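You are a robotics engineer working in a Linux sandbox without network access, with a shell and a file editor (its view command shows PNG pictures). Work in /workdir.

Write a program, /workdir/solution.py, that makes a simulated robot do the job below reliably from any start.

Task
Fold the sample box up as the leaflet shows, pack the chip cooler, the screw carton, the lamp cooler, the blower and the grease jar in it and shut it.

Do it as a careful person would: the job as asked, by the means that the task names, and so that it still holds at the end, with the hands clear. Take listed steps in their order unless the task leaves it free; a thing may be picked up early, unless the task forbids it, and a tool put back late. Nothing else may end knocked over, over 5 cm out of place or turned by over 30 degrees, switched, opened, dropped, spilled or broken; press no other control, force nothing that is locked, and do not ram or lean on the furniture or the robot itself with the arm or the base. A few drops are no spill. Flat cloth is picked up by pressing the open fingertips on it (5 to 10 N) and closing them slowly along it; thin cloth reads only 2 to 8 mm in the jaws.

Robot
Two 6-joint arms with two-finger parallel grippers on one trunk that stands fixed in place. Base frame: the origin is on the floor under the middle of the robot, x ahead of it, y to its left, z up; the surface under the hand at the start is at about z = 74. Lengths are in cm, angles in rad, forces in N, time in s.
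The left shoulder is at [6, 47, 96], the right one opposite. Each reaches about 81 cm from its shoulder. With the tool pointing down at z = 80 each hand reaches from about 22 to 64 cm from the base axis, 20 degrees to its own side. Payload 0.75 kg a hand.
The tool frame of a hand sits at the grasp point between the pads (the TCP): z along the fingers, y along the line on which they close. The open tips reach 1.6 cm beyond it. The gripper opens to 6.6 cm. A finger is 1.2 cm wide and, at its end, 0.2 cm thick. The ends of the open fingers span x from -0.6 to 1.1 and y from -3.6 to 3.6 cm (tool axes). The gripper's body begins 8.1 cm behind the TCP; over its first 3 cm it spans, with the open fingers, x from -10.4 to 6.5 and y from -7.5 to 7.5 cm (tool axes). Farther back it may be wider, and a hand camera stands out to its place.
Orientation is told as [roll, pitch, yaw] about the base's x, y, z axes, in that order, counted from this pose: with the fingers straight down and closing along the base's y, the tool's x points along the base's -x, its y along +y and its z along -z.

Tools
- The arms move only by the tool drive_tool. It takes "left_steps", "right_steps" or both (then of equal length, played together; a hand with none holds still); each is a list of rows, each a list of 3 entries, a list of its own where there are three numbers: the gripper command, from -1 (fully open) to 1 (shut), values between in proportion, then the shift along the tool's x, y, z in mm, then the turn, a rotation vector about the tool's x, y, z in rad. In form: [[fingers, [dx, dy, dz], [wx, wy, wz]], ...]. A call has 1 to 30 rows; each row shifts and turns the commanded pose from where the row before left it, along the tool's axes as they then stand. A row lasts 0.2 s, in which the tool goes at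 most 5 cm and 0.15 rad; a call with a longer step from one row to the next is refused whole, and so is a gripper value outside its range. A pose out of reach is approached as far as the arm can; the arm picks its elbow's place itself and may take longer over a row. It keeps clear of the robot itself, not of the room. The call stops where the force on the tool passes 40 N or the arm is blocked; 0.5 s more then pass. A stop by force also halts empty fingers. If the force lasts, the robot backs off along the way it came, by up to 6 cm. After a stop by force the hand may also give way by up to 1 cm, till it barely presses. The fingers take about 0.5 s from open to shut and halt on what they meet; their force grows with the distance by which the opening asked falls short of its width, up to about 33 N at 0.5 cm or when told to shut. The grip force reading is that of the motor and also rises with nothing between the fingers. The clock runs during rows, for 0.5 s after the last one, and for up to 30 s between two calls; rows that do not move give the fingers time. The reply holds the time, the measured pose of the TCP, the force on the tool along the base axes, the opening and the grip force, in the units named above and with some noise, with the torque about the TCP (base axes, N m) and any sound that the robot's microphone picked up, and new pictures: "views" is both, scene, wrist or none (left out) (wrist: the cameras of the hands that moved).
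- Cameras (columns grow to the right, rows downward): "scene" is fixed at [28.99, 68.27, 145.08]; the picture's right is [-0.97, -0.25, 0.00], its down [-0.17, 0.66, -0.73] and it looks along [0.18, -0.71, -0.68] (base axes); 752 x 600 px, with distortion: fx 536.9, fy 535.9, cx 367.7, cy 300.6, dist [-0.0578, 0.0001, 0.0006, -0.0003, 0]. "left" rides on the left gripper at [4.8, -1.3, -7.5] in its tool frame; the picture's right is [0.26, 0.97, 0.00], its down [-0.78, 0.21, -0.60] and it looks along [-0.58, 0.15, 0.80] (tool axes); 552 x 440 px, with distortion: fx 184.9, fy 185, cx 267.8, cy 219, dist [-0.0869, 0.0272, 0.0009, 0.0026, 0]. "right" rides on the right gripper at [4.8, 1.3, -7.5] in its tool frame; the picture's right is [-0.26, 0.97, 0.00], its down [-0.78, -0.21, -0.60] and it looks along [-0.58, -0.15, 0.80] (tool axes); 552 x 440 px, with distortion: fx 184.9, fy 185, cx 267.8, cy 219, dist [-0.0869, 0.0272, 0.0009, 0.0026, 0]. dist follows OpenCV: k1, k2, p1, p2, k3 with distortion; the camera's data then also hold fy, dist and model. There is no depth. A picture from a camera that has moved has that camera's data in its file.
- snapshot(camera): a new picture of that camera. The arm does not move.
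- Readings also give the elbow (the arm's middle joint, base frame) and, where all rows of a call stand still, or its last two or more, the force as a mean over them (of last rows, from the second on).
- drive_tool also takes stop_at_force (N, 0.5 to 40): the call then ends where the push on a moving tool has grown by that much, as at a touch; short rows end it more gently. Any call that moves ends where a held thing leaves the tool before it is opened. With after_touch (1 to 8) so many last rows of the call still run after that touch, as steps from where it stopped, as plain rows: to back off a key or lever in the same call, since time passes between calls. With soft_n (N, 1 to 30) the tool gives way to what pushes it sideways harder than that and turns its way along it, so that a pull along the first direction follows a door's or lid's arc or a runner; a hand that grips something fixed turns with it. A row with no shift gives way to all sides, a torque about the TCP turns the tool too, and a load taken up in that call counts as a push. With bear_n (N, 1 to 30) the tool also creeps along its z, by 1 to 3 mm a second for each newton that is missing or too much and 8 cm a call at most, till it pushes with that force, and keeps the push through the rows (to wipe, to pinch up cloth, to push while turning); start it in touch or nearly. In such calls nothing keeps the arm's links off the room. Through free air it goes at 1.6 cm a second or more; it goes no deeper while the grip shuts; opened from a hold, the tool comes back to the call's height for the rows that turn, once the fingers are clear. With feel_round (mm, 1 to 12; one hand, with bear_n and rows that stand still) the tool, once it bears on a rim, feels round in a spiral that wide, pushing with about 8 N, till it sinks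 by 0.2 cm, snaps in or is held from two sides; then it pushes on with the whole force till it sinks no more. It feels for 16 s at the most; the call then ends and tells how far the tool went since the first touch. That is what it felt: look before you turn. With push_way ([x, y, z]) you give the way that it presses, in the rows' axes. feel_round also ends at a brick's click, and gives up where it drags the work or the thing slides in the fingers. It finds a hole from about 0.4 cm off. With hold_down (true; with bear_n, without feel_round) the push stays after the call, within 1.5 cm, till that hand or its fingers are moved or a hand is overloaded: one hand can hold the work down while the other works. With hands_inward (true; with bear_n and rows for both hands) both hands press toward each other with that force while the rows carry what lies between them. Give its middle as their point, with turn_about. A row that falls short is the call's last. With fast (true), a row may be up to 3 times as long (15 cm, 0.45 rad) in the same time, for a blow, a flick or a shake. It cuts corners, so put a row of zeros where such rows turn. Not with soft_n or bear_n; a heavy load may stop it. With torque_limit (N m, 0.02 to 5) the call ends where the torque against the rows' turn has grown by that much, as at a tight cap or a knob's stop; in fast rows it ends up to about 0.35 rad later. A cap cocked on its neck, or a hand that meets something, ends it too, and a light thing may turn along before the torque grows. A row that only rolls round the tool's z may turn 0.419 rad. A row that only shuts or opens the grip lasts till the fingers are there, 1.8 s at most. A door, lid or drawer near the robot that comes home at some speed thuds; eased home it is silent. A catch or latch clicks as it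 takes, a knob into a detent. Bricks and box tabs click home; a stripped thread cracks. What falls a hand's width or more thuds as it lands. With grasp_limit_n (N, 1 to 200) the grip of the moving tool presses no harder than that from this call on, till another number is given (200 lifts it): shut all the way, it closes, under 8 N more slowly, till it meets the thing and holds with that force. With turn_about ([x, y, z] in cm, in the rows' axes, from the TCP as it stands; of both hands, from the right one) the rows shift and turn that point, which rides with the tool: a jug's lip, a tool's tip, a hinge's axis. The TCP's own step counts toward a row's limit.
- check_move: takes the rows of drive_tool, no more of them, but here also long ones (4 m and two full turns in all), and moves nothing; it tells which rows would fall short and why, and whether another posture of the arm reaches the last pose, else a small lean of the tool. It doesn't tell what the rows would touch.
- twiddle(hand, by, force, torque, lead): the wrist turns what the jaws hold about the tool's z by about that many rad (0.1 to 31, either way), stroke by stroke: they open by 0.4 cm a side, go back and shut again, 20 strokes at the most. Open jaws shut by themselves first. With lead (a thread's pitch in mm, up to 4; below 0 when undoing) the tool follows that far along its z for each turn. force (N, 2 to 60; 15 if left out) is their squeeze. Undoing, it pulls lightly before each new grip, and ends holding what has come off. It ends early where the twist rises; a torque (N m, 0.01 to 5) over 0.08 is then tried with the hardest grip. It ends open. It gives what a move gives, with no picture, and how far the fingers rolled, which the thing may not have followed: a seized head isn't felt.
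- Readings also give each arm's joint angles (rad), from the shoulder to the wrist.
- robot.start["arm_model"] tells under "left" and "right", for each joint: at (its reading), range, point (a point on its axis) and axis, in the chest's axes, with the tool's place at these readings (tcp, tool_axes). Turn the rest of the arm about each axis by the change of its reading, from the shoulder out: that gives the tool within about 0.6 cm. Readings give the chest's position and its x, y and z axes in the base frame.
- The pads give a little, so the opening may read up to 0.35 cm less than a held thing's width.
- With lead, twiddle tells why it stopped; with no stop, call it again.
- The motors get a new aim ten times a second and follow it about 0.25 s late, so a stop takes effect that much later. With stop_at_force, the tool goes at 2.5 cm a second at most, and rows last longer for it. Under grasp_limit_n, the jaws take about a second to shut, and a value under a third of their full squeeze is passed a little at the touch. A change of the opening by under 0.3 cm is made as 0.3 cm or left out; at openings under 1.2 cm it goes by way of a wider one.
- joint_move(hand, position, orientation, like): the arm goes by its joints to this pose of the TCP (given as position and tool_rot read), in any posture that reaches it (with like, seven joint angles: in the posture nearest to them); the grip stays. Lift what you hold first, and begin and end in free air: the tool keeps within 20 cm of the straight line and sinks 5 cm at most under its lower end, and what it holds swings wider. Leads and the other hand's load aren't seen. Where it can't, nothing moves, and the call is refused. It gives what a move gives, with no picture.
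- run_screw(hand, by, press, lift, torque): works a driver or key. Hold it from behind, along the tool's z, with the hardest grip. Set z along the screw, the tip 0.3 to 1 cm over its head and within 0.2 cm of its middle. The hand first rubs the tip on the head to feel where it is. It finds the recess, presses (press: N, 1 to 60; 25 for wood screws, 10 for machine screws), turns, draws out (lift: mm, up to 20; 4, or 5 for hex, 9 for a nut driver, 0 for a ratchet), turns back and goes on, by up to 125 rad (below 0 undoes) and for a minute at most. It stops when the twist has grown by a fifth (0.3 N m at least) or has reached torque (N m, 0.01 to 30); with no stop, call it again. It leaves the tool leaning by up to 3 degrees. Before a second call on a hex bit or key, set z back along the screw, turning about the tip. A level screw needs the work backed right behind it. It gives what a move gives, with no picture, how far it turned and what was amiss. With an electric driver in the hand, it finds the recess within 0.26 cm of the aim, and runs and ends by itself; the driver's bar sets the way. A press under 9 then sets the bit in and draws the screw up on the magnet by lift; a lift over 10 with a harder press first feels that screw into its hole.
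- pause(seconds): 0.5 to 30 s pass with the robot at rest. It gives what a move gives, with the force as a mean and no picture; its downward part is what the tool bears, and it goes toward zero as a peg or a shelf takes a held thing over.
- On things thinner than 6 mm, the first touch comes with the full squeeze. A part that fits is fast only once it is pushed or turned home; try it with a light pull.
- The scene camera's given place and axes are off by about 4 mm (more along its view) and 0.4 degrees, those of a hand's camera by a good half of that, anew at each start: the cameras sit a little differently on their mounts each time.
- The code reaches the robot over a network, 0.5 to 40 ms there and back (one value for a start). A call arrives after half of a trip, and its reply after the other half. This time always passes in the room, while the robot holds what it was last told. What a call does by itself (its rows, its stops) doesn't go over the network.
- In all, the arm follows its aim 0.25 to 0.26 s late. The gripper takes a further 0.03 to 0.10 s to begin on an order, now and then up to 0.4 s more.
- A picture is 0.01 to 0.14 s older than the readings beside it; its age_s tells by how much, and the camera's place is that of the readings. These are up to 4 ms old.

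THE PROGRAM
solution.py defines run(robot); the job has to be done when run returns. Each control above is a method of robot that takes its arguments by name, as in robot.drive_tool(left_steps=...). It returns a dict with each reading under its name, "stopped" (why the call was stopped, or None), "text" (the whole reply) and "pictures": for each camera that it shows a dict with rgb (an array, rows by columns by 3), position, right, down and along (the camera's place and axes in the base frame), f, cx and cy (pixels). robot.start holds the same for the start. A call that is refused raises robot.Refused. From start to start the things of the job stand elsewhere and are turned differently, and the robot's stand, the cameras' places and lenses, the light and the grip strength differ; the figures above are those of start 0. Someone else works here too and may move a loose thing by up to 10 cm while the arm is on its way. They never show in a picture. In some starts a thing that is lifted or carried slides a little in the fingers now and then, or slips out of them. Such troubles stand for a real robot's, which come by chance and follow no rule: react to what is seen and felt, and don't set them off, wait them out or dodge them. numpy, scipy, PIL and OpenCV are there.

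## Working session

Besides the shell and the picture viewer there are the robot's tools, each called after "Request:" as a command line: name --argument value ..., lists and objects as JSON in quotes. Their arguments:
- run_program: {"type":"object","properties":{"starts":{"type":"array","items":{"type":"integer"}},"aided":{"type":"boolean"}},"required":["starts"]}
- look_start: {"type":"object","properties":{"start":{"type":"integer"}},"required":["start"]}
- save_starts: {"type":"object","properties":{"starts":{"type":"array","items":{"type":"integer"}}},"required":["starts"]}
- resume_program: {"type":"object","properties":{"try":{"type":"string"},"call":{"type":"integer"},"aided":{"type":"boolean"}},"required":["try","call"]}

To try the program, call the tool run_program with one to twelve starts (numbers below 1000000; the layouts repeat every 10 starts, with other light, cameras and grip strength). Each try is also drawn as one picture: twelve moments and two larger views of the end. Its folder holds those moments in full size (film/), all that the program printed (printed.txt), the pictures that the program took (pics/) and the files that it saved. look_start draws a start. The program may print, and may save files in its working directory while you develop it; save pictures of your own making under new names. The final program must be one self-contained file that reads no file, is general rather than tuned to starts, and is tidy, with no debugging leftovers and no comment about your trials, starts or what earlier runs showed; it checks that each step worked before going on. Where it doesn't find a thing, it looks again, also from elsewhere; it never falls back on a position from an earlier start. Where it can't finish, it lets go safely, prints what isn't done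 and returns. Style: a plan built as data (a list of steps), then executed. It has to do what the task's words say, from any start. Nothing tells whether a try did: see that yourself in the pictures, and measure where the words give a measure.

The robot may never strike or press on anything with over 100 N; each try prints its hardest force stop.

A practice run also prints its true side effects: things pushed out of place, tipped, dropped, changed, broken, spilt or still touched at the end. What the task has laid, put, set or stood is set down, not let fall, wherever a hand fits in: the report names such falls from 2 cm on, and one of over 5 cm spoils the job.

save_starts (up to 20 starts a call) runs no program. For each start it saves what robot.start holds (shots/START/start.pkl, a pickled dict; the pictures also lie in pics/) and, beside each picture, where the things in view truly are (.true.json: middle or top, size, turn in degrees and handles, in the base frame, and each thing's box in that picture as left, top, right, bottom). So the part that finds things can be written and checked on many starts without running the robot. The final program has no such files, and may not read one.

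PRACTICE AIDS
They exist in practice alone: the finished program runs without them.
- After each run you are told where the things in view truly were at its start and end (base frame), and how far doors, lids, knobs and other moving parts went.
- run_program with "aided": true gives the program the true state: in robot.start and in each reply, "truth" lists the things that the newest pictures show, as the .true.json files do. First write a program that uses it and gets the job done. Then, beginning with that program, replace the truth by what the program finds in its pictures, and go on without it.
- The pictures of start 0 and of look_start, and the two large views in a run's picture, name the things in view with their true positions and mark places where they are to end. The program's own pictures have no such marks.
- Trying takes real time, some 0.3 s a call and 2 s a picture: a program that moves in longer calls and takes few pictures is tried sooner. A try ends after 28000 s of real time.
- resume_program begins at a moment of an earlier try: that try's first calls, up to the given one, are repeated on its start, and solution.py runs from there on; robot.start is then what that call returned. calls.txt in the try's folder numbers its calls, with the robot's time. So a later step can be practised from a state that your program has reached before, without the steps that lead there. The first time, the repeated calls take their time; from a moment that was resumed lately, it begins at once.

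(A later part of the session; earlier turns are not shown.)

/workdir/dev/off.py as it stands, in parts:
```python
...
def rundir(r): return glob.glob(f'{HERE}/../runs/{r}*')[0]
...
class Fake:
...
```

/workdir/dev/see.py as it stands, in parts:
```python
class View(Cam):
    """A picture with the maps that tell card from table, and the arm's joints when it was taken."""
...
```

Request:
run_program --starts '[40,41,42]'

```text
start 40: the program ran to its end; ended at 965 s after 508 calls; force stops 0; side effects: none; picture: runs/115_start40/film.png
truly, at the start (base frame, cm): sample box middle [41.3, 3.5, 74.1], turned 4.0 degrees; chip cooler middle [34.8, -24.4, 75.2], turned -83.0 degrees; sample box inside top [41.3, 3.7, 74.3], turned 4.0 degrees; screw carton middle [39.9, -33.1, 75.1], turned -101.0 degrees; lamp cooler middle [47.6, -24.3, 75.2], turned -84.0 degrees; blower middle [55.8, -20.5, 75.0], turned -103.0 degrees; grease jar middle [53.2, -37.1, 75.4], turned -64.0 degrees; sample box left side middle [28.6, 2.6, 74.1], turned to 0.0 degrees (shut 90.0, open 0.0); sample box left front ear middle [29.4, -8.6, 74.1], turned to -0.0 degrees (shut 90.0, open 0.0); sample box left back ear middle [27.9, 13.8, 74.1], turned to 0.0 degrees (shut 90.0, open 0.0); sample box front wall middle [42.1, -7.7, 74.1], turned to -0.0 degrees (shut 90.0, open 0.0); sample box wall top middle [42.3, -10.6, 74.1], turned to -0.0 degrees (shut 90.0, open 0.0); sample box back wall middle [40.6, 14.7, 74.1], turned to -0.0 degrees (shut 90.0, open 0.0); sample box inner wall middle [42.5, -13.4, 74.1], turned to -0.0 degrees (shut 90.0, open 0.0); sample box left lid wing middle [28.2, 24.9, 74.1], turned to 0.0 degrees (shut 90.0, open 0.0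); sample box right side middle [54.0, 4.4, 74.1], turned to 0.0 degrees (shut 90.0, open 0.0)
truly, at the end (base frame, cm): sample box middle [41.4, -2.3, 74.1], turned 2.0 degrees; sample box inside top [41.4, -2.2, 74.3], turned 2.0 degrees; sample box wall top middle [41.6, -10.7, 79.3], turned to 84.5 degrees (shut 90.0, open 0.0); sample box front wall middle [41.6, -11.0, 76.7], turned to 89.5 degrees (shut 90.0, open 0.0); sample box inner wall middle [41.6, -10.3, 76.8], turned to 94.6 degrees (shut 90.0, open 0.0); sample box back wall middle [41.1, 6.3, 76.7], turned to 89.8 degrees (shut 90.0, open 0.0)
truly, parts that move: sample box left side turns from 90 (shut) to 0 (open) degrees: 0 at the start, 0 to 140.5 on the way, 89.5 at the end; sample box left front ear turns from 90 (shut) to 0 (open) degrees: -0 at the start, -9.3 to 165.1 on the way, 89.6 at the end; sample box left back ear turns from 90 (shut) to 0 (open) degrees: 0 at the start, -9.5 to 167.8 on the way, 89.6 at the end; sample box front wall turns from 90 (shut) to 0 (open) degrees: -0 at the start, -0 to 90.6 on the way, 89.5 at the end; sample box wall top turns from 90 (shut) to 0 (open) degrees: -0 at the start, -0 to 86.2 on the way, 84.5 at the end; sample box back wall turns from 90 (shut) to 0 (open) degrees: -0 at the start, -1.8 to 90.5 on the way, 89.8 at the end; sample box inner wall turns from 90 (shut) to 0 (open) degrees: -0 at the start, -0 to 125.9 on the way, 94.6 at the end; sample box left lid wing turns from 90 (shut) to 0 (open) degrees: 0 at the start, 0 to 161 on the way, 96 at the end
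The box is folded, packed and shut.

start 41: the program ran to its end; ended at 1045 s after 634 calls; force stops 0; side effects: none; picture: runs/115_start41/film.png
truly, at the start (base frame, cm): sample box middle [42.0, 3.9, 74.1], turned 13.0 degrees; chip cooler middle [36.5, -21.9, 75.2], turned -65.0 degrees; sample box inside top [42.0, 4.0, 74.3], turned 13.0 degrees; screw carton middle [42.6, -34.2, 75.1], turned -107.0 degrees; lamp cooler middle [46.3, -25.4, 75.2], turned -98.0 degrees; blower middle [60.3, -19.6, 75.0], turned -125.0 degrees; grease jar middle [57.0, -35.9, 75.4], turned -105.0 degrees; sample box left side middle [29.6, 1.0, 74.1], turned to 0.0 degrees (shut 90.0, open 0.0); sample box left front ear middle [32.1, -9.9, 74.1], turned to -0.0 degrees (shut 90.0, open 0.0); sample box front wall middle [44.5, -7.1, 74.1], turned to -0.0 degrees (shut 90.0, open 0.0); sample box wall top middle [45.2, -9.9, 74.1], turned to -0.0 degrees (shut 90.0, open 0.0); sample box left back ear middle [27.1, 11.9, 74.1], turned to 0.0 degrees (shut 90.0, open 0.0); sample box back wall middle [39.5, 14.8, 74.1], turned to -0.0 degrees (shut 90.0, open 0.0); sample box inner wall middle [45.8, -12.6, 74.1], turned to -0.0 degrees (shut 90.0, open 0.0); sample box right side middle [54.4, 6.7, 74.1], turned to 0.0 degrees (shut 90.0, open 0.0); sample box right front ear middle [56.9, -4.2, 74.1], turned to -0.0 degrees (shut 90.0, open 0.0)
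truly, at the end (base frame, cm): sample box middle [41.7, -1.5, 74.1], turned 1.0 degrees; chip cooler middle [36.8, -4.1, 75.5], turned 1.0 degrees; sample box inside top [41.7, -1.4, 74.3], turned 1.0 degrees; screw carton middle [36.9, 1.6, 75.4], turned -76.0 degrees; lamp cooler middle [47.0, -4.3, 75.5], turned -37.0 degrees; blower middle [46.8, 1.6, 75.3], turned -134.0 degrees; grease jar middle [41.4, -1.0, 75.7], turned -59.0 degrees; sample box lid flap middle [41.4, 24.3, 88.2], turned to 60.0 degrees (shut 90.0, open 0.0); sample box left lid wing middle [32.0, 17.2, 82.7], turned to 95.0 degrees (shut 90.0, open 0.0); sample box lid middle [41.5, 18.3, 81.0], turned to 18.9 degrees (shut 90.0, open 0.0); sample box right lid wing middle [51.1, 17.4, 82.7], turned to 91.3 degrees (shut 90.0, open 0.0); sample box wall top middle [41.8, -9.9, 79.3], turned to 84.4 degrees (shut 90.0, open 0.0); sample box left front ear middle [34.5, -10.0, 76.7], turned to 89.6 degrees (shut 90.0, open 0.0); sample box front wall middle [41.8, -10.2, 76.7], turned to 89.5 degrees (shut 90.0, open 0.0); sample box inner wall middle [41.8, -9.5, 76.8], turned to 94.8 degrees (shut 90.0, open 0.0); sample box back wall middle [41.6, 9.5, 75.0], turned to 19.8 degrees (shut 90.0, open 0.0)
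truly, parts that move: sample box left side turns from 90 (shut) to 0 (open) degrees: 0 at the start, 0 to 141 on the way, 89.3 at the end; sample box left front ear turns from 90 (shut) to 0 (open) degrees: -0 at the start, -10.3 to 166.8 on the way, 89.6 at the end; sample box front wall turns from 90 (shut) to 0 (open) degrees: -0 at the start, -0 to 90.6 on the way, 89.5 at the end; sample box wall top turns from 90 (shut) to 0 (open) degrees: -0 at the start, -0 to 86 on the way, 84.4 at the end; sample box left back ear turns from 90 (shut) to 0 (open) degrees: 0 at the start, -10.5 to 165.4 on the way, 86.1 at the end; sample box back wall turns from 90 (shut) to 0 (open) degrees: -0 at the start, -1.8 to 30.9 on the way, 19.8 at the end; sample box inner wall turns from 90 (shut) to 0 (open) degrees: -0 at the start, -0 to 125.8 on the way, 94.8 at the end; sample box right side turns from 90 (shut) to 0 (open) degrees: 0 at the start, 0 to 142 on the way, 89 at the end
Gave up: the chip cooler was not found. Not done: check that all five things are in; shut the box

start 42: the program ran to its end; ended at 928 s after 505 calls; force stops 0; side effects: none; picture: runs/115_start42/film.png
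truly, at the start (base frame, cm): sample box middle [45.5, 3.9, 74.1], turned 0.0 degrees; chip cooler middle [34.9, -27.6, 75.2], turned -71.0 degrees; sample box inside top [45.5, 4.0, 74.3], turned 0.0 degrees; screw carton middle [46.1, -31.2, 75.1], turned -122.0 degrees; lamp cooler middle [48.9, -22.2, 75.2], turned -76.0 degrees; blower middle [59.6, -18.5, 75.0], turned -126.0 degrees; grease jar middle [57.7, -33.8, 75.4], turned -109.0 degrees; sample box left side middle [32.8, 3.9, 74.1], turned to 0.0 degrees (shut 90.0, open 0.0); sample box left front ear middle [32.8, -7.4, 74.1], turned to -0.0 degrees (shut 90.0, open 0.0); sample box left back ear middle [32.9, 15.1, 74.1], turned to 0.0 degrees (shut 90.0, open 0.0); sample box inner wall middle [45.5, -13.1, 74.1], turned to -0.0 degrees (shut 90.0, open 0.0); sample box front wall middle [45.5, -7.4, 74.1], turned to -0.0 degrees (shut 90.0, open 0.0); sample box back wall middle [45.6, 15.1, 74.1], turned to -0.0 degrees (shut 90.0, open 0.0); sample box wall top middle [45.5, -10.3, 74.1], turned to -0.0 degrees (shut 90.0, open 0.0); sample box left lid wing middle [33.9, 26.1, 74.1], turned to 0.0 degrees (shut 90.0, open 0.0); sample box lid middle [45.6, 25.8, 74.1], turned to 0.0 degrees (shut 90.0, open 0.0)
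truly, at the end (base frame, cm): sample box middle [41.2, -2.1, 74.1], turned 0.0 degrees; sample box inside top [41.2, -2.0, 74.3], turned 0.0 degrees; sample box wall top middle [41.2, -10.5, 79.3], turned to 85.0 degrees (shut 90.0, open 0.0); sample box front wall middle [41.2, -10.8, 76.7], turned to 89.5 degrees (shut 90.0, open 0.0); sample box inner wall middle [41.2, -10.1, 76.8], turned to 94.2 degrees (shut 90.0, open 0.0); sample box back wall middle [41.2, 6.5, 76.7], turned to 89.8 degrees (shut 90.0, open 0.0)
truly, parts that move: sample box left side turns from 90 (shut) to 0 (open) degrees: 0 at the start, 0 to 140.3 on the way, 89.6 at the end; sample box left front ear turns from 90 (shut) to 0 (open) degrees: -0 at the start, -8.8 to 166.2 on the way, 89.6 at the end; sample box left back ear turns from 90 (shut) to 0 (open) degrees: 0 at the start, -9 to 165.5 on the way, 90 at the end; sample box inner wall turns from 90 (shut) to 0 (open) degrees: -0 at the start, -0 to 125.4 on the way, 94.2 at the end; sample box front wall turns from 90 (shut) to 0 (open) degrees: -0 at the start, -0 to 90.6 on the way, 89.5 at the end; sample box back wall turns from 90 (shut) to 0 (open) degrees: -0 at the start, -1.7 to 90.5 on the way, 89.8 at the end; sample box wall top turns from 90 (shut) to 0 (open) degrees: -0 at the start, -0 to 86.6 on the way, 85 at the end; sample box left lid wing turns from 90 (shut) to 0 (open) degrees: 0 at the start, 0 to 156.6 on the way, 93.1 at the end
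The box is folded, packed and shut.
```

```bash
cd /workdir/runs/115_start41; ls pics | grep -c png; ls pics | grep png | tail -130 | head -40 | tr '\n' ' '; cat /tmp/a2.py; cat /workdir/dev/mont.py
```

```text
237
385_left.png 387_scene.png 388_left.png 400_scene.png 401_left.png 403_scene.png 404_left.png 412_scene.png 413_left.png 418_right.png 419_scene.png 421_right.png 423_right.png 433_right.png 434_scene.png 436_right.png 438_right.png 440_right.png 450_right.png 451_scene.png 453_right.png 455_right.png 465_right.png 466_scene.png 468_right.png 470_right.png 480_right.png 481_scene.png 483_right.png 485_right.png 495_right.png 496_scene.png 498_right.png 499_scene.png 500_right.png 501_scene.png 502_right.png 503_scene.png 505_right.png 506_scene.png import sys; sys.path.insert(0,'/workdir/dev')
from off import *
def pic(run,name):
    p=json.load(open(f'{rundir(run)}/pics/{name}.json')); p['rgb']=np.array(Image.open(f'{rundir(run)}/pics/{name}.png').convert('RGB')); return View(p)
if __name__=='__main__':
  ims=[]
  for n in sys.argv[3:]:
    v=pic(sys.argv[1],n); print(n,[ (None if f[0] is None else np.round(f[0],1),round(f[1],2)) for f in [fit_good(v,GOODS[sys.argv[2]],c,lambda p:74) for c in patches(v,GOODS[sys.argv[2]].colour)]]); ims.append(v.rgb)
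  sheet(ims,w=552)
import sys,glob
from PIL import Image,ImageDraw
def mont(files,out,cols=3,w=552):
    ims=[Image.open(f).convert('RGB') for f in files]
    h=int(w*0.8)
    rows=(len(ims)+cols-1)//cols
    m=Image.new('RGB',(w*cols,h*rows))
    for j,(im,f) in enumerate(zip(ims,files)):
        im=im.resize((w,h),Image.LANCZOS); ImageDraw.Draw(im).text((4,4),f.split('/')[-1],fill=(255,255,0))
        m.paste(im,((j%cols)*w,(j//cols)*h))
    m.save(out)
if __name__=='__main__':
    mont(sys.argv[4:],sys.argv[1],int(sys.argv[2]),int(sys.argv[3]))
```

```bash
cd /workdir/dev; cat off.py | head -40; python3 /tmp/a2.py 115_start41 'chip cooler' 433_right 480_right 498_right 505_right 510_right 515_right 2>&1 | tail; ls ../runs/115_start41/pics | grep png | tail -90 | head -16 | tr '\n' ' '
```

```text
import os
HERE=os.path.dirname(os.path.abspath(__file__))
for f in open(HERE+'/parts.txt').read().split(): exec(compile(open(HERE+'/'+f+'.py').read(),f+'.py','exec'))
import pickle,time,json,sys,glob
from PIL import Image
np.set_printoptions(linewidth=200,suppress=True,precision=2)
def note(*a): print(*a)
def draw(sight,F,k=2):
    v=sight.view; im=cv2.resize(v.rgb,None,fx=k,fy=k,interpolation=cv2.INTER_CUBIC)
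    def dots(uv,c):
        for p in uv:
            if np.all(np.abs(p)<3000): cv2.circle(im,(int((p[0]+.5)*k),int((p[1]+.5)*k)),1,c,-1)
    for i,P in enumerate(OUTLINES):
        Q=np.array([[*(a+(b-a)*t),0] for a,b in sides_of(P)[:len(P)] for t in np.linspace(0,1,14)]); uv,ok=v.sees(xf(F[i],Q)); dots(uv[ok],(255,0,255))
    m=np.abs(sight.misses(F))<2; n=len(sight.edge)
    e=v.proj(sight.eye+sight.edge*20); dots(e[m[:n]],(0,0,255)); dots(e[~m[:n]],(255,0,0))
    b=v.proj(sight.eye+sight.brown*20); dots(b[m[n:]],(0,255,255)); dots(b[~m[n:]],(255,255,0))
    return im
def sheet(ims,out='/tmp/m.png',cols=2,w=700):
    h=int(w*.8); rows=(len(ims)+cols-1)//cols; M=np.zeros((rows*h,cols*w,3),np.uint8)
    for j,im in enumerate(ims): M[j//cols*h:j//cols*h+h,j%cols*w:j%cols*w+w]=cv2.resize(im,(w,h),interpolation=cv2.INTER_AREA)
    Image.fromarray(M).save(out)
def rundir(r): return glob.glob(f'{HERE}/../runs/{r}*')[0]
def shots(r): return pickle.load(open(rundir(r)+'/shots.pkl','rb'))
def toview(d):
    T,K=d['T'],d['K']
    return View(dict(rgb=cv2.imdecode(d['png'],1),right=T[:3,0],down=T[:3,1],along=T[:3,2],position=T[:3,3],f=K[0,0],fy=K[1,1],cx=K[0,2],cy=K[1,2],dist=d['d']))
class Fake:
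    def __init__(s,k=0): s.start=pickle.load(open(f'{HERE}/../shots/{k}/start.pkl','rb'))
480_right [(None, 0.0), (None, 0.0), (array([47.4, -4.4, 74. , 40. ]), 0.4), (array([36.9, -5.1, 74. ,  8. ]), 0.56), (None, 0.0), (None, 0.0), (None, 0.0), (None, 0.0), (None, 0.0)]
498_right [(None, 0.0), (None, 0.0), (None, 0.0), (None, 0.0), (None, 0.0), (None, 0.0), (array([37.1, -4.8, 74. ,  2. ]), 0.5), (None, 0.0), (None, 0.0), (None, 0.0)]
505_right [(None, 0.0), (None, 0.0), (array([36.4, -2.9, 74. , -1. ]), 0.63), (None, 0.0), (None, 0.0), (None, 0.0)]
Traceback (most recent call last):
  File "/tmp/a2.py", line 8, in <module>
    v=pic(sys.argv[1],n); print(n,[ (None if f[0] is None else np.round(f[0],1),round(f[1],2)) for f in [fit_good(v,GOODS[sys.argv[2]],c,lambda p:74) for c in patches(v,GOODS[sys.argv[2]].colour)]]); ims.append(v.rgb)
  File "/tmp/a2.py", line 4, in pic
    p=json.load(open(f'{rundir(run)}/pics/{name}.json')); p['rgb']=np.array(Image.open(f'{rundir(run)}/pics/{name}.png').convert('RGB')); return View(p)
                ~~~~^^^^^^^^^^^^^^^^^^^^^^^^^^^^^^^^^^^
FileNotFoundError: [Errno 2] No such file or directory: '/workdir/dev/../runs/115_start41/pics/510_right.json'
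508_right.png 509_scene.png 511_right.png 512_scene.png 514_right.png 515_scene.png 517_right.png 518_scene.png 520_right.png 521_scene.png 523_right.png 524_scene.png 532_left.png 535_right.png 537_scene.png 538_scene.png 
```

```bash
cd /workdir/dev; python3 /tmp/a2.py 115_start41 'chip cooler' 433_right 480_right 498_right 505_right 508_right 517_right 2>&1 | sed 's/(None, 0.0),* *//g'
```

```text
433_right [(array([50.4,  7.2, 74. , 59. ]), 0.61), (array([36.5, -5.6, 74. ,  4. ]), 0.7), ]
480_right [(array([47.4, -4.4, 74. , 40. ]), 0.4), (array([36.9, -5.1, 74. ,  8. ]), 0.56), ]
498_right [(array([37.1, -4.8, 74. ,  2. ]), 0.5), ]
505_right [(array([36.4, -2.9, 74. , -1. ]), 0.63), ]
508_right [(array([ 46.5,  -4.1,  74. , -21. ]), 0.51), ]
517_right [(array([47.7, -5. , 74. , 50. ]), 0.36), (array([34.2,  4.8, 74. , -6. ]), 0.67), (array([37. , -4.6, 74. , 21. ]), 0.65), ]
```

View /tmp/m.png

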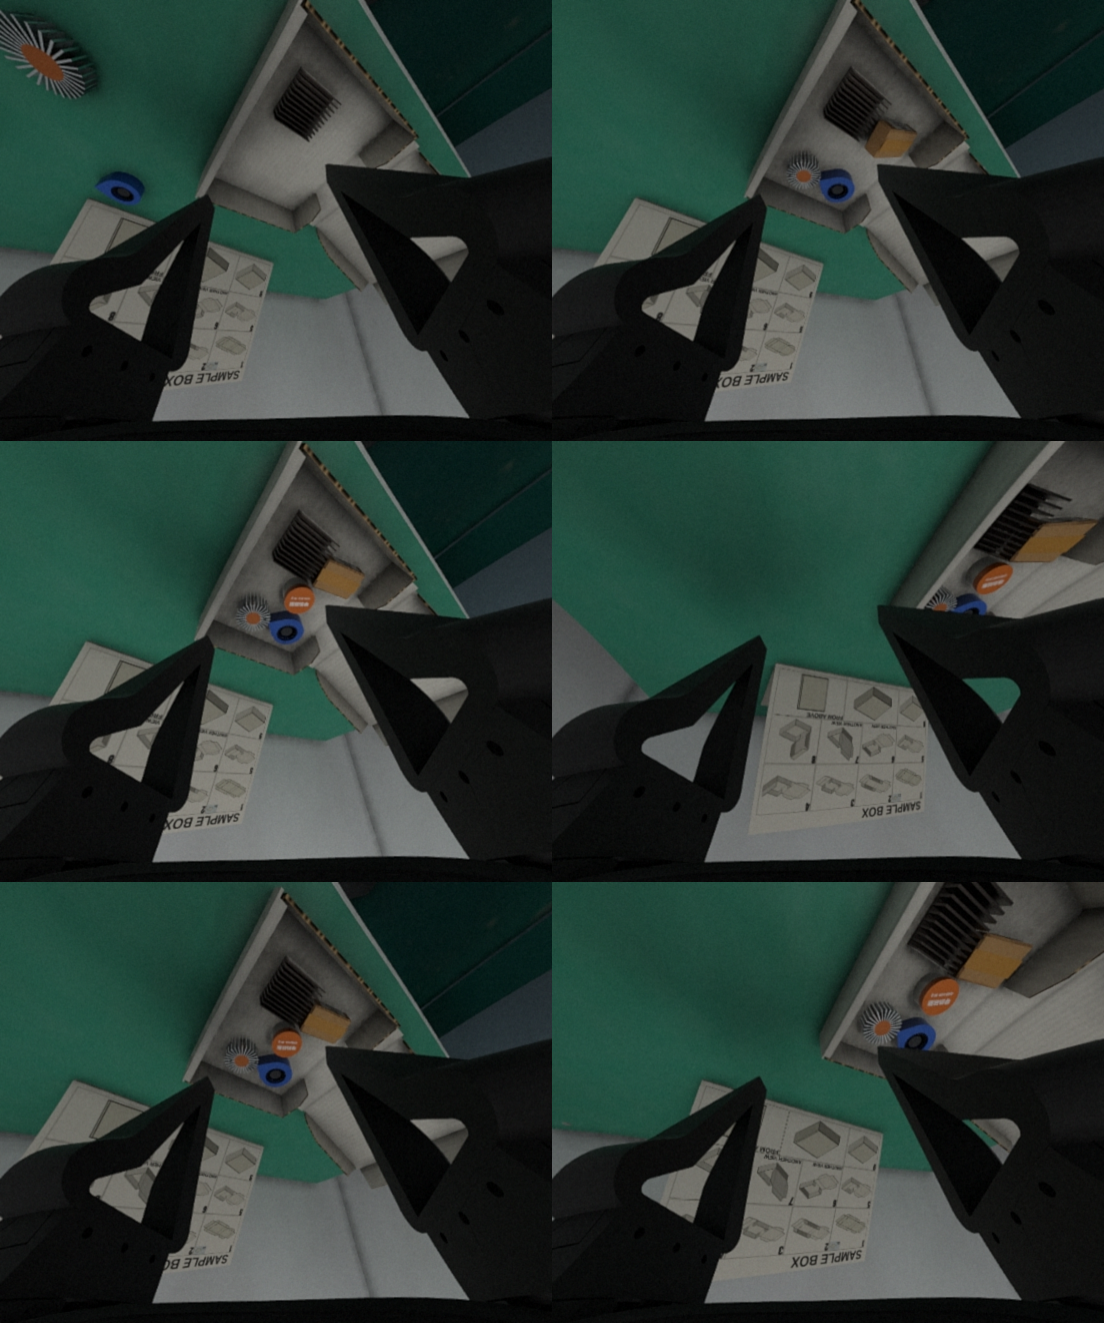

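Request:
save_starts --starts '[41,100,101,102,103,104,105,106,107,108,109,110,111,112,113,114,115,116,117,118]'

```text
shots/41: start.pkl, pics/000_scene.true.json, pics/000_right.true.json, pics/000_left.true.json
shots/100: start.pkl, pics/000_scene.true.json, pics/000_right.true.json, pics/000_left.true.json
shots/101: start.pkl, pics/000_scene.true.json, pics/000_right.true.json, pics/000_left.true.json
shots/102: start.pkl, pics/000_scene.true.json, pics/000_right.true.json, pics/000_left.true.json
shots/103: start.pkl, pics/000_scene.true.json, pics/000_right.true.json, pics/000_left.true.json
shots/104: start.pkl, pics/000_scene.true.json, pics/000_right.true.json, pics/000_left.true.json
shots/105: start.pkl, pics/000_scene.true.json, pics/000_right.true.json, pics/000_left.true.json
shots/106: start.pkl, pics/000_scene.true.json, pics/000_right.true.json, pics/000_left.true.json
shots/107: start.pkl, pics/000_scene.true.json, pics/000_right.true.json, pics/000_left.true.json
shots/108: start.pkl, pics/000_scene.true.json, pics/000_right.true.json, pics/000_left.true.json
shots/109: start.pkl, pics/000_scene.true.json, pics/000_right.true.json, pics/000_left.true.json
shots/110: start.pkl, pics/000_scene.true.json, pics/000_right.true.json, pics/000_left.true.json
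shots/111: start.pkl, pics/000_scene.true.json, pics/000_right.true.json, pics/000_left.true.json
shots/112: start.pkl, pics/000_scene.true.json, pics/000_right.true.json, pics/000_left.true.json
shots/113: start.pkl, pics/000_scene.true.json, pics/000_right.true.json, pics/000_left.true.json
shots/114: start.pkl, pics/000_scene.true.json, pics/000_right.true.json, pics/000_left.true.json
shots/115: start.pkl, pics/000_scene.true.json, pics/000_right.true.json, pics/000_left.true.json
shots/116: start.pkl, pics/000_scene.true.json, pics/000_right.true.json, pics/000_left.true.json
shots/117: start.pkl, pics/000_scene.true.json, pics/000_right.true.json, pics/000_left.true.json
shots/118: start.pkl, pics/000_scene.true.json, pics/000_right.true.json, pics/000_left.true.json
```

Request:
save_starts --starts '[119,120,121,122,123,124,125,126,127,128,129,130,131,132,133,134,135,136,137,138]'

```text
shots/119: start.pkl, pics/000_scene.true.json, pics/000_right.true.json, pics/000_left.true.json
shots/120: start.pkl, pics/000_scene.true.json, pics/000_right.true.json, pics/000_left.true.json
shots/121: start.pkl, pics/000_scene.true.json, pics/000_right.true.json, pics/000_left.true.json
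shots/122: start.pkl, pics/000_scene.true.json, pics/000_right.true.json, pics/000_left.true.json
shots/123: start.pkl, pics/000_scene.true.json, pics/000_right.true.json, pics/000_left.true.json
shots/124: start.pkl, pics/000_scene.true.json, pics/000_right.true.json, pics/000_left.true.json
shots/125: start.pkl, pics/000_scene.true.json, pics/000_right.true.json, pics/000_left.true.json
shots/126: start.pkl, pics/000_scene.true.json, pics/000_right.true.json, pics/000_left.true.json
shots/127: start.pkl, pics/000_scene.true.json, pics/000_right.true.json, pics/000_left.true.json
shots/128: start.pkl, pics/000_scene.true.json, pics/000_right.true.json, pics/000_left.true.json
shots/129: start.pkl, pics/000_scene.true.json, pics/000_right.true.json, pics/000_left.true.json
shots/130: start.pkl, pics/000_scene.true.json, pics/000_right.true.json, pics/000_left.true.json
shots/131: start.pkl, pics/000_scene.true.json, pics/000_right.true.json, pics/000_left.true.json
shots/132: start.pkl, pics/000_scene.true.json, pics/000_right.true.json, pics/000_left.true.json
shots/133: start.pkl, pics/000_scene.true.json, pics/000_right.true.json, pics/000_left.true.json
shots/134: start.pkl, pics/000_scene.true.json, pics/000_right.true.json, pics/000_left.true.json
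shots/135: start.pkl, pics/000_scene.true.json, pics/000_right.true.json, pics/000_left.true.json
shots/136: start.pkl, pics/000_scene.true.json, pics/000_right.true.json, pics/000_left.true.json
shots/137: start.pkl, pics/000_scene.true.json, pics/000_right.true.json, pics/000_left.true.json
shots/138: start.pkl, pics/000_scene.true.json, pics/000_right.true.json, pics/000_left.true.json
```

Request:
save_starts --starts '[139,140,141,142,143,144,145,146,147,148,149,150,151,152,153,154,155,156,157,158]'

```text
shots/139: start.pkl, pics/000_scene.true.json, pics/000_right.true.json, pics/000_left.true.json
shots/140: start.pkl, pics/000_scene.true.json, pics/000_right.true.json, pics/000_left.true.json
shots/141: start.pkl, pics/000_scene.true.json, pics/000_right.true.json, pics/000_left.true.json
shots/142: start.pkl, pics/000_scene.true.json, pics/000_right.true.json, pics/000_left.true.json
shots/143: start.pkl, pics/000_scene.true.json, pics/000_right.true.json, pics/000_left.true.json
shots/144: start.pkl, pics/000_scene.true.json, pics/000_right.true.json, pics/000_left.true.json
shots/145: start.pkl, pics/000_scene.true.json, pics/000_right.true.json, pics/000_left.true.json
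shots/146: start.pkl, pics/000_scene.true.json, pics/000_right.true.json, pics/000_left.true.json
shots/147: start.pkl, pics/000_scene.true.json, pics/000_right.true.json, pics/000_left.true.json
shots/148: start.pkl, pics/000_scene.true.json, pics/000_right.true.json, pics/000_left.true.json
shots/149: start.pkl, pics/000_scene.true.json, pics/000_right.true.json, pics/000_left.true.json
shots/150: start.pkl, pics/000_scene.true.json, pics/000_right.true.json, pics/000_left.true.json
shots/151: start.pkl, pics/000_scene.true.json, pics/000_right.true.json, pics/000_left.true.json
shots/152: start.pkl, pics/000_scene.true.json, pics/000_right.true.json, pics/000_left.true.json
shots/153: start.pkl, pics/000_scene.true.json, pics/000_right.true.json, pics/000_left.true.json
shots/154: start.pkl, pics/000_scene.true.json, pics/000_right.true.json, pics/000_left.true.json
shots/155: start.pkl, pics/000_scene.true.json, pics/000_right.true.json, pics/000_left.true.json
shots/156: start.pkl, pics/000_scene.true.json, pics/000_right.true.json, pics/000_left.true.json
shots/157: start.pkl, pics/000_scene.true.json, pics/000_right.true.json, pics/000_left.true.json
shots/158: start.pkl, pics/000_scene.true.json, pics/000_right.true.json, pics/000_left.true.json
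```

```bash
cd /workdir/dev; cat > /tmp/lightstat.py <<'E'
import sys; sys.path.insert(0,'/workdir/dev')
from off import *
rows={c:[] for c in('scene','left','right')}; ks=sorted(int(os.path.basename(d)) for d in glob.glob('/workdir/shots/*'))
for k in ks:
    st=Fake(k).start
    for c in rows:
        v=View(st['pictures'][c]); rgb=st['pictures'][c]['rgb'].astype(float)
        g=np.median(rgb[(v.green>0.9)&(v.light>45)],0)
        m=(v.green<0.01)&(v.white>0.8*np.percentile(v.white,98)); w=np.median(rgb[m],0)
        noise=np.std((rgb[...,1]-cv2.GaussianBlur(rgb[...,1],(0,0),1.5))[cv2.erode(np.uint8(v.green>0.9),np.ones((11,11)))>0])
        rows[c].append([k,*g,*w,w[0]/w[1],w[2]/w[1],noise])
for c,a in rows.items():
    a=np.array(a); print(c); print(np.percentile(a[:,1:],[0,10,50,90,100],axis=0)); o=np.argsort(a[:,2]); print('dim',a[o[:7]][:,[0,2]].tolist(),'bright',a[o[-5:]][:,[0,2]].tolist()); print('41',a[ks.index(41)]); o=np.argsort(a[:,7]/a[:,8]); print('blue',a[o[:3],0],'warm',a[o[-3:],0])
E
python3 /tmp/lightstat.py
```

```text
scene
[[ 51.   111.    96.   153.   154.   156.     0.95   0.94   0.73]
 [ 65.   137.   117.   187.9  189.8  187.9    0.97   0.97   0.93]
 [ 73.   150.   128.   205.5  205.5  205.5    0.99   1.     1.3 ]
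 [ 79.1  162.   141.   223.1  221.4  224.     1.03   1.02   2.11]
 [ 89.   175.   152.   244.   248.   249.     1.08   1.05   2.29]]
dim [[139.0, 111.0], [156.0, 129.0], [110.0, 130.0], [125.0, 131.0], [122.0, 134.0], [118.0, 135.0], [148.0, 136.0]] bright [[123.0, 168.0], [133.0, 169.0], [153.0, 171.0], [142.0, 173.0], [0.0, 175.0]]
41 [ 41.    70.   143.   118.   194.   192.   186.     1.01   0.97   1.93]
blue [  8. 106. 121.] warm [142. 107.  19.]
left
[[ 44.   104.    93.   149.   168.   180.     0.89   0.94   0.79]
 [ 63.   131.9  110.   192.8  195.   189.8    0.98   0.96   0.9 ]
 [ 71.   145.   123.   215.5  213.5  209.5    1.     0.99   1.33]
 [ 80.   161.1  138.   236.2  235.1  230.2    1.03   1.01   1.95]
 [ 94.   190.   161.   254.   255.   254.     1.13   1.08   2.3 ]]
dim [[140.0, 104.0], [120.0, 104.0], [130.0, 105.0], [11.0, 114.0], [123.0, 128.0], [114.0, 129.0], [138.0, 130.0]] bright [[10.0, 169.0], [157.0, 170.0], [126.0, 178.0], [101.0, 179.0], [109.0, 190.0]]
41 [ 41.    81.   163.   133.   242.   236.   222.     1.03   0.94   2.14]
blue [ 11. 122. 144.] warm [  4. 112. 119.]
right
[[ 41.    91.    75.   124.   126.   123.     0.92   0.96   0.72]
 [ 62.9  127.   108.   177.8  180.   179.9    0.96   0.98   0.88]
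 [ 73.   149.   127.   198.   201.   200.5    0.98   1.     1.27]
 [ 84.   165.4  143.1  216.   223.   225.2    1.02   1.03   1.99]
 [ 90.   179.   153.   245.   245.   244.     1.05   1.06   2.43]]
dim [[41.0, 91.0], [115.0, 111.0], [127.0, 121.0], [106.0, 122.0], [10.0, 124.0], [14.0, 125.0], [109.0, 126.0]] bright [[140.0, 171.0], [112.0, 171.0], [6.0, 172.0], [113.0, 172.0], [151.0, 179.0]]
41 [ 41.    41.    91.    75.   124.   126.   123.     0.98   0.98   1.37]
blue [109. 122. 126.] warm [ 15. 124. 142.]
```

```bash
cd /workdir/dev; cat > /tmp/l2.py <<'E'
import sys; sys.path.insert(0,'/workdir/dev')
from off import *
def green(rgb):
    P=rgb[::4,::4].reshape(-1,3).astype(float); P=P[(P[:,1]>1.5*P[:,0])&(P[:,1]>P[:,2])]
    P=P[P[:,1]>0.75*np.percentile(P[:,1],95)]; return np.median(P,0),len(P)
for run in ('115_start41','115_start40'):
  for c in ('right','left','scene'):
    fs=sorted(glob.glob(f'{rundir(run)}/pics/*_{c}.png')); a=np.array([green(np.array(Image.open(f).convert('RGB')))[0] for f in fs[::max(1,len(fs)//25)]]); print(run,c,a[:,1].astype(int), 'r/g',np.round(np.percentile(a[:,0]/a[:,1],[0,50,100]),3),'b/g',np.round(np.percentile(a[:,2]/a[:,1],[0,50,100]),3))
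ks=sorted(int(os.path.basename(d)) for d in glob.glob('/workdir/shots/*'))
for c in ('scene','left','right'):
    A=[]
    for k in ks:
        p=Fake(k).start['pictures'][c]; v=View(p); rgb=p['rgb'].astype(float); g=green(rgb)[0]
        m=(v.green<0.01)&(v.white>0.8*np.percentile(v.white,98)); w=np.median(rgb[m],0); n=w*[73,150,128]/g
        A.append([*g,w[1],w[0]/w[1],w[2]/w[1],n[1],n[0]/n[1],n[2]/n[1]])
    print(c,np.mean(A,0),'\n   sd',np.round(np.std(A,0)*[1,1,1,1,100,100,1,100,100],1))
E
python3 /tmp/l2.py
```

```text
115_start41 right [92 78 86 85 78 81 87 79 85 75 95 74 91 75 82 77 76 77 81 88 87 77 84 77 81 81 83 80] r/g [0.43 0.44 0.47] b/g [0.8  0.81 0.83]
115_start41 left [172 163 156 160 173 163 170 168 177 163 166 175 179 165 170 165 191 168 160 162 154 148 183 168 166 183 150 146 156 172 163 141 169 159 159 166 160 169 171 179 156 173 161 176] r/g [0.48 0.51 0.54] b/g [0.81 0.82 0.83]
115_start41 scene [144 139 143 141 139 143 141 139 138 143 136 141 133 139 139 138 139 139 139 138 138 139 138 138 139 139 138 139] r/g [0.48 0.49 0.49] b/g [0.81 0.82 0.82]
115_start40 right [153 159 153 141 141 159 148 132 139 157 149 155 149 135 141 146 135 133 154 139 134 141 153 156 170 160 127 149 153 133 145 150 142 158 148 132 139 126 147 153 144 131] r/g [0.47 0.48 0.52] b/g [0.86 0.87 0.89]
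115_start40 left [163 176 142 125 147 155 145 134 146 139 159 137 130 136 156 164 154 148 140 144 154 149 152 143 144 168 118 125 123 157 139 130 161 137 136 140 144 149 143 143 142 152 154] r/g [0.47 0.49 0.53] b/g [0.85 0.86 0.87]
115_start40 scene [182 173 171 171 171 177 175 175 176 170 172 173 170 172 169 172 172 173 170 172 172 169 170 171 170 171 171 169 178 178] r/g [0.47 0.47 0.48] b/g [0.88 0.88 0.89]
scene [ 73.56 152.72 130.51 206.56   0.99   1.   202.96   1.01   0.99] 
   sd [ 6.1 10.8  9.9 14.4  2.4  2.1  5.5  1.4  1. ]
left [ 75.95 156.44 133.91 213.49   1.     0.99 204.93   1.01   0.98] 
   sd [ 7.9 13.7 12.4 16.2  3.   2.5  4.3  1.9  1. ]
right [ 74.01 150.09 128.85 200.04   0.98   1.   200.09   0.97   1.  ] 
   sd [ 8.4 15.2 14.  19.2  2.4  1.9  5.2  2.3  0.9]
```

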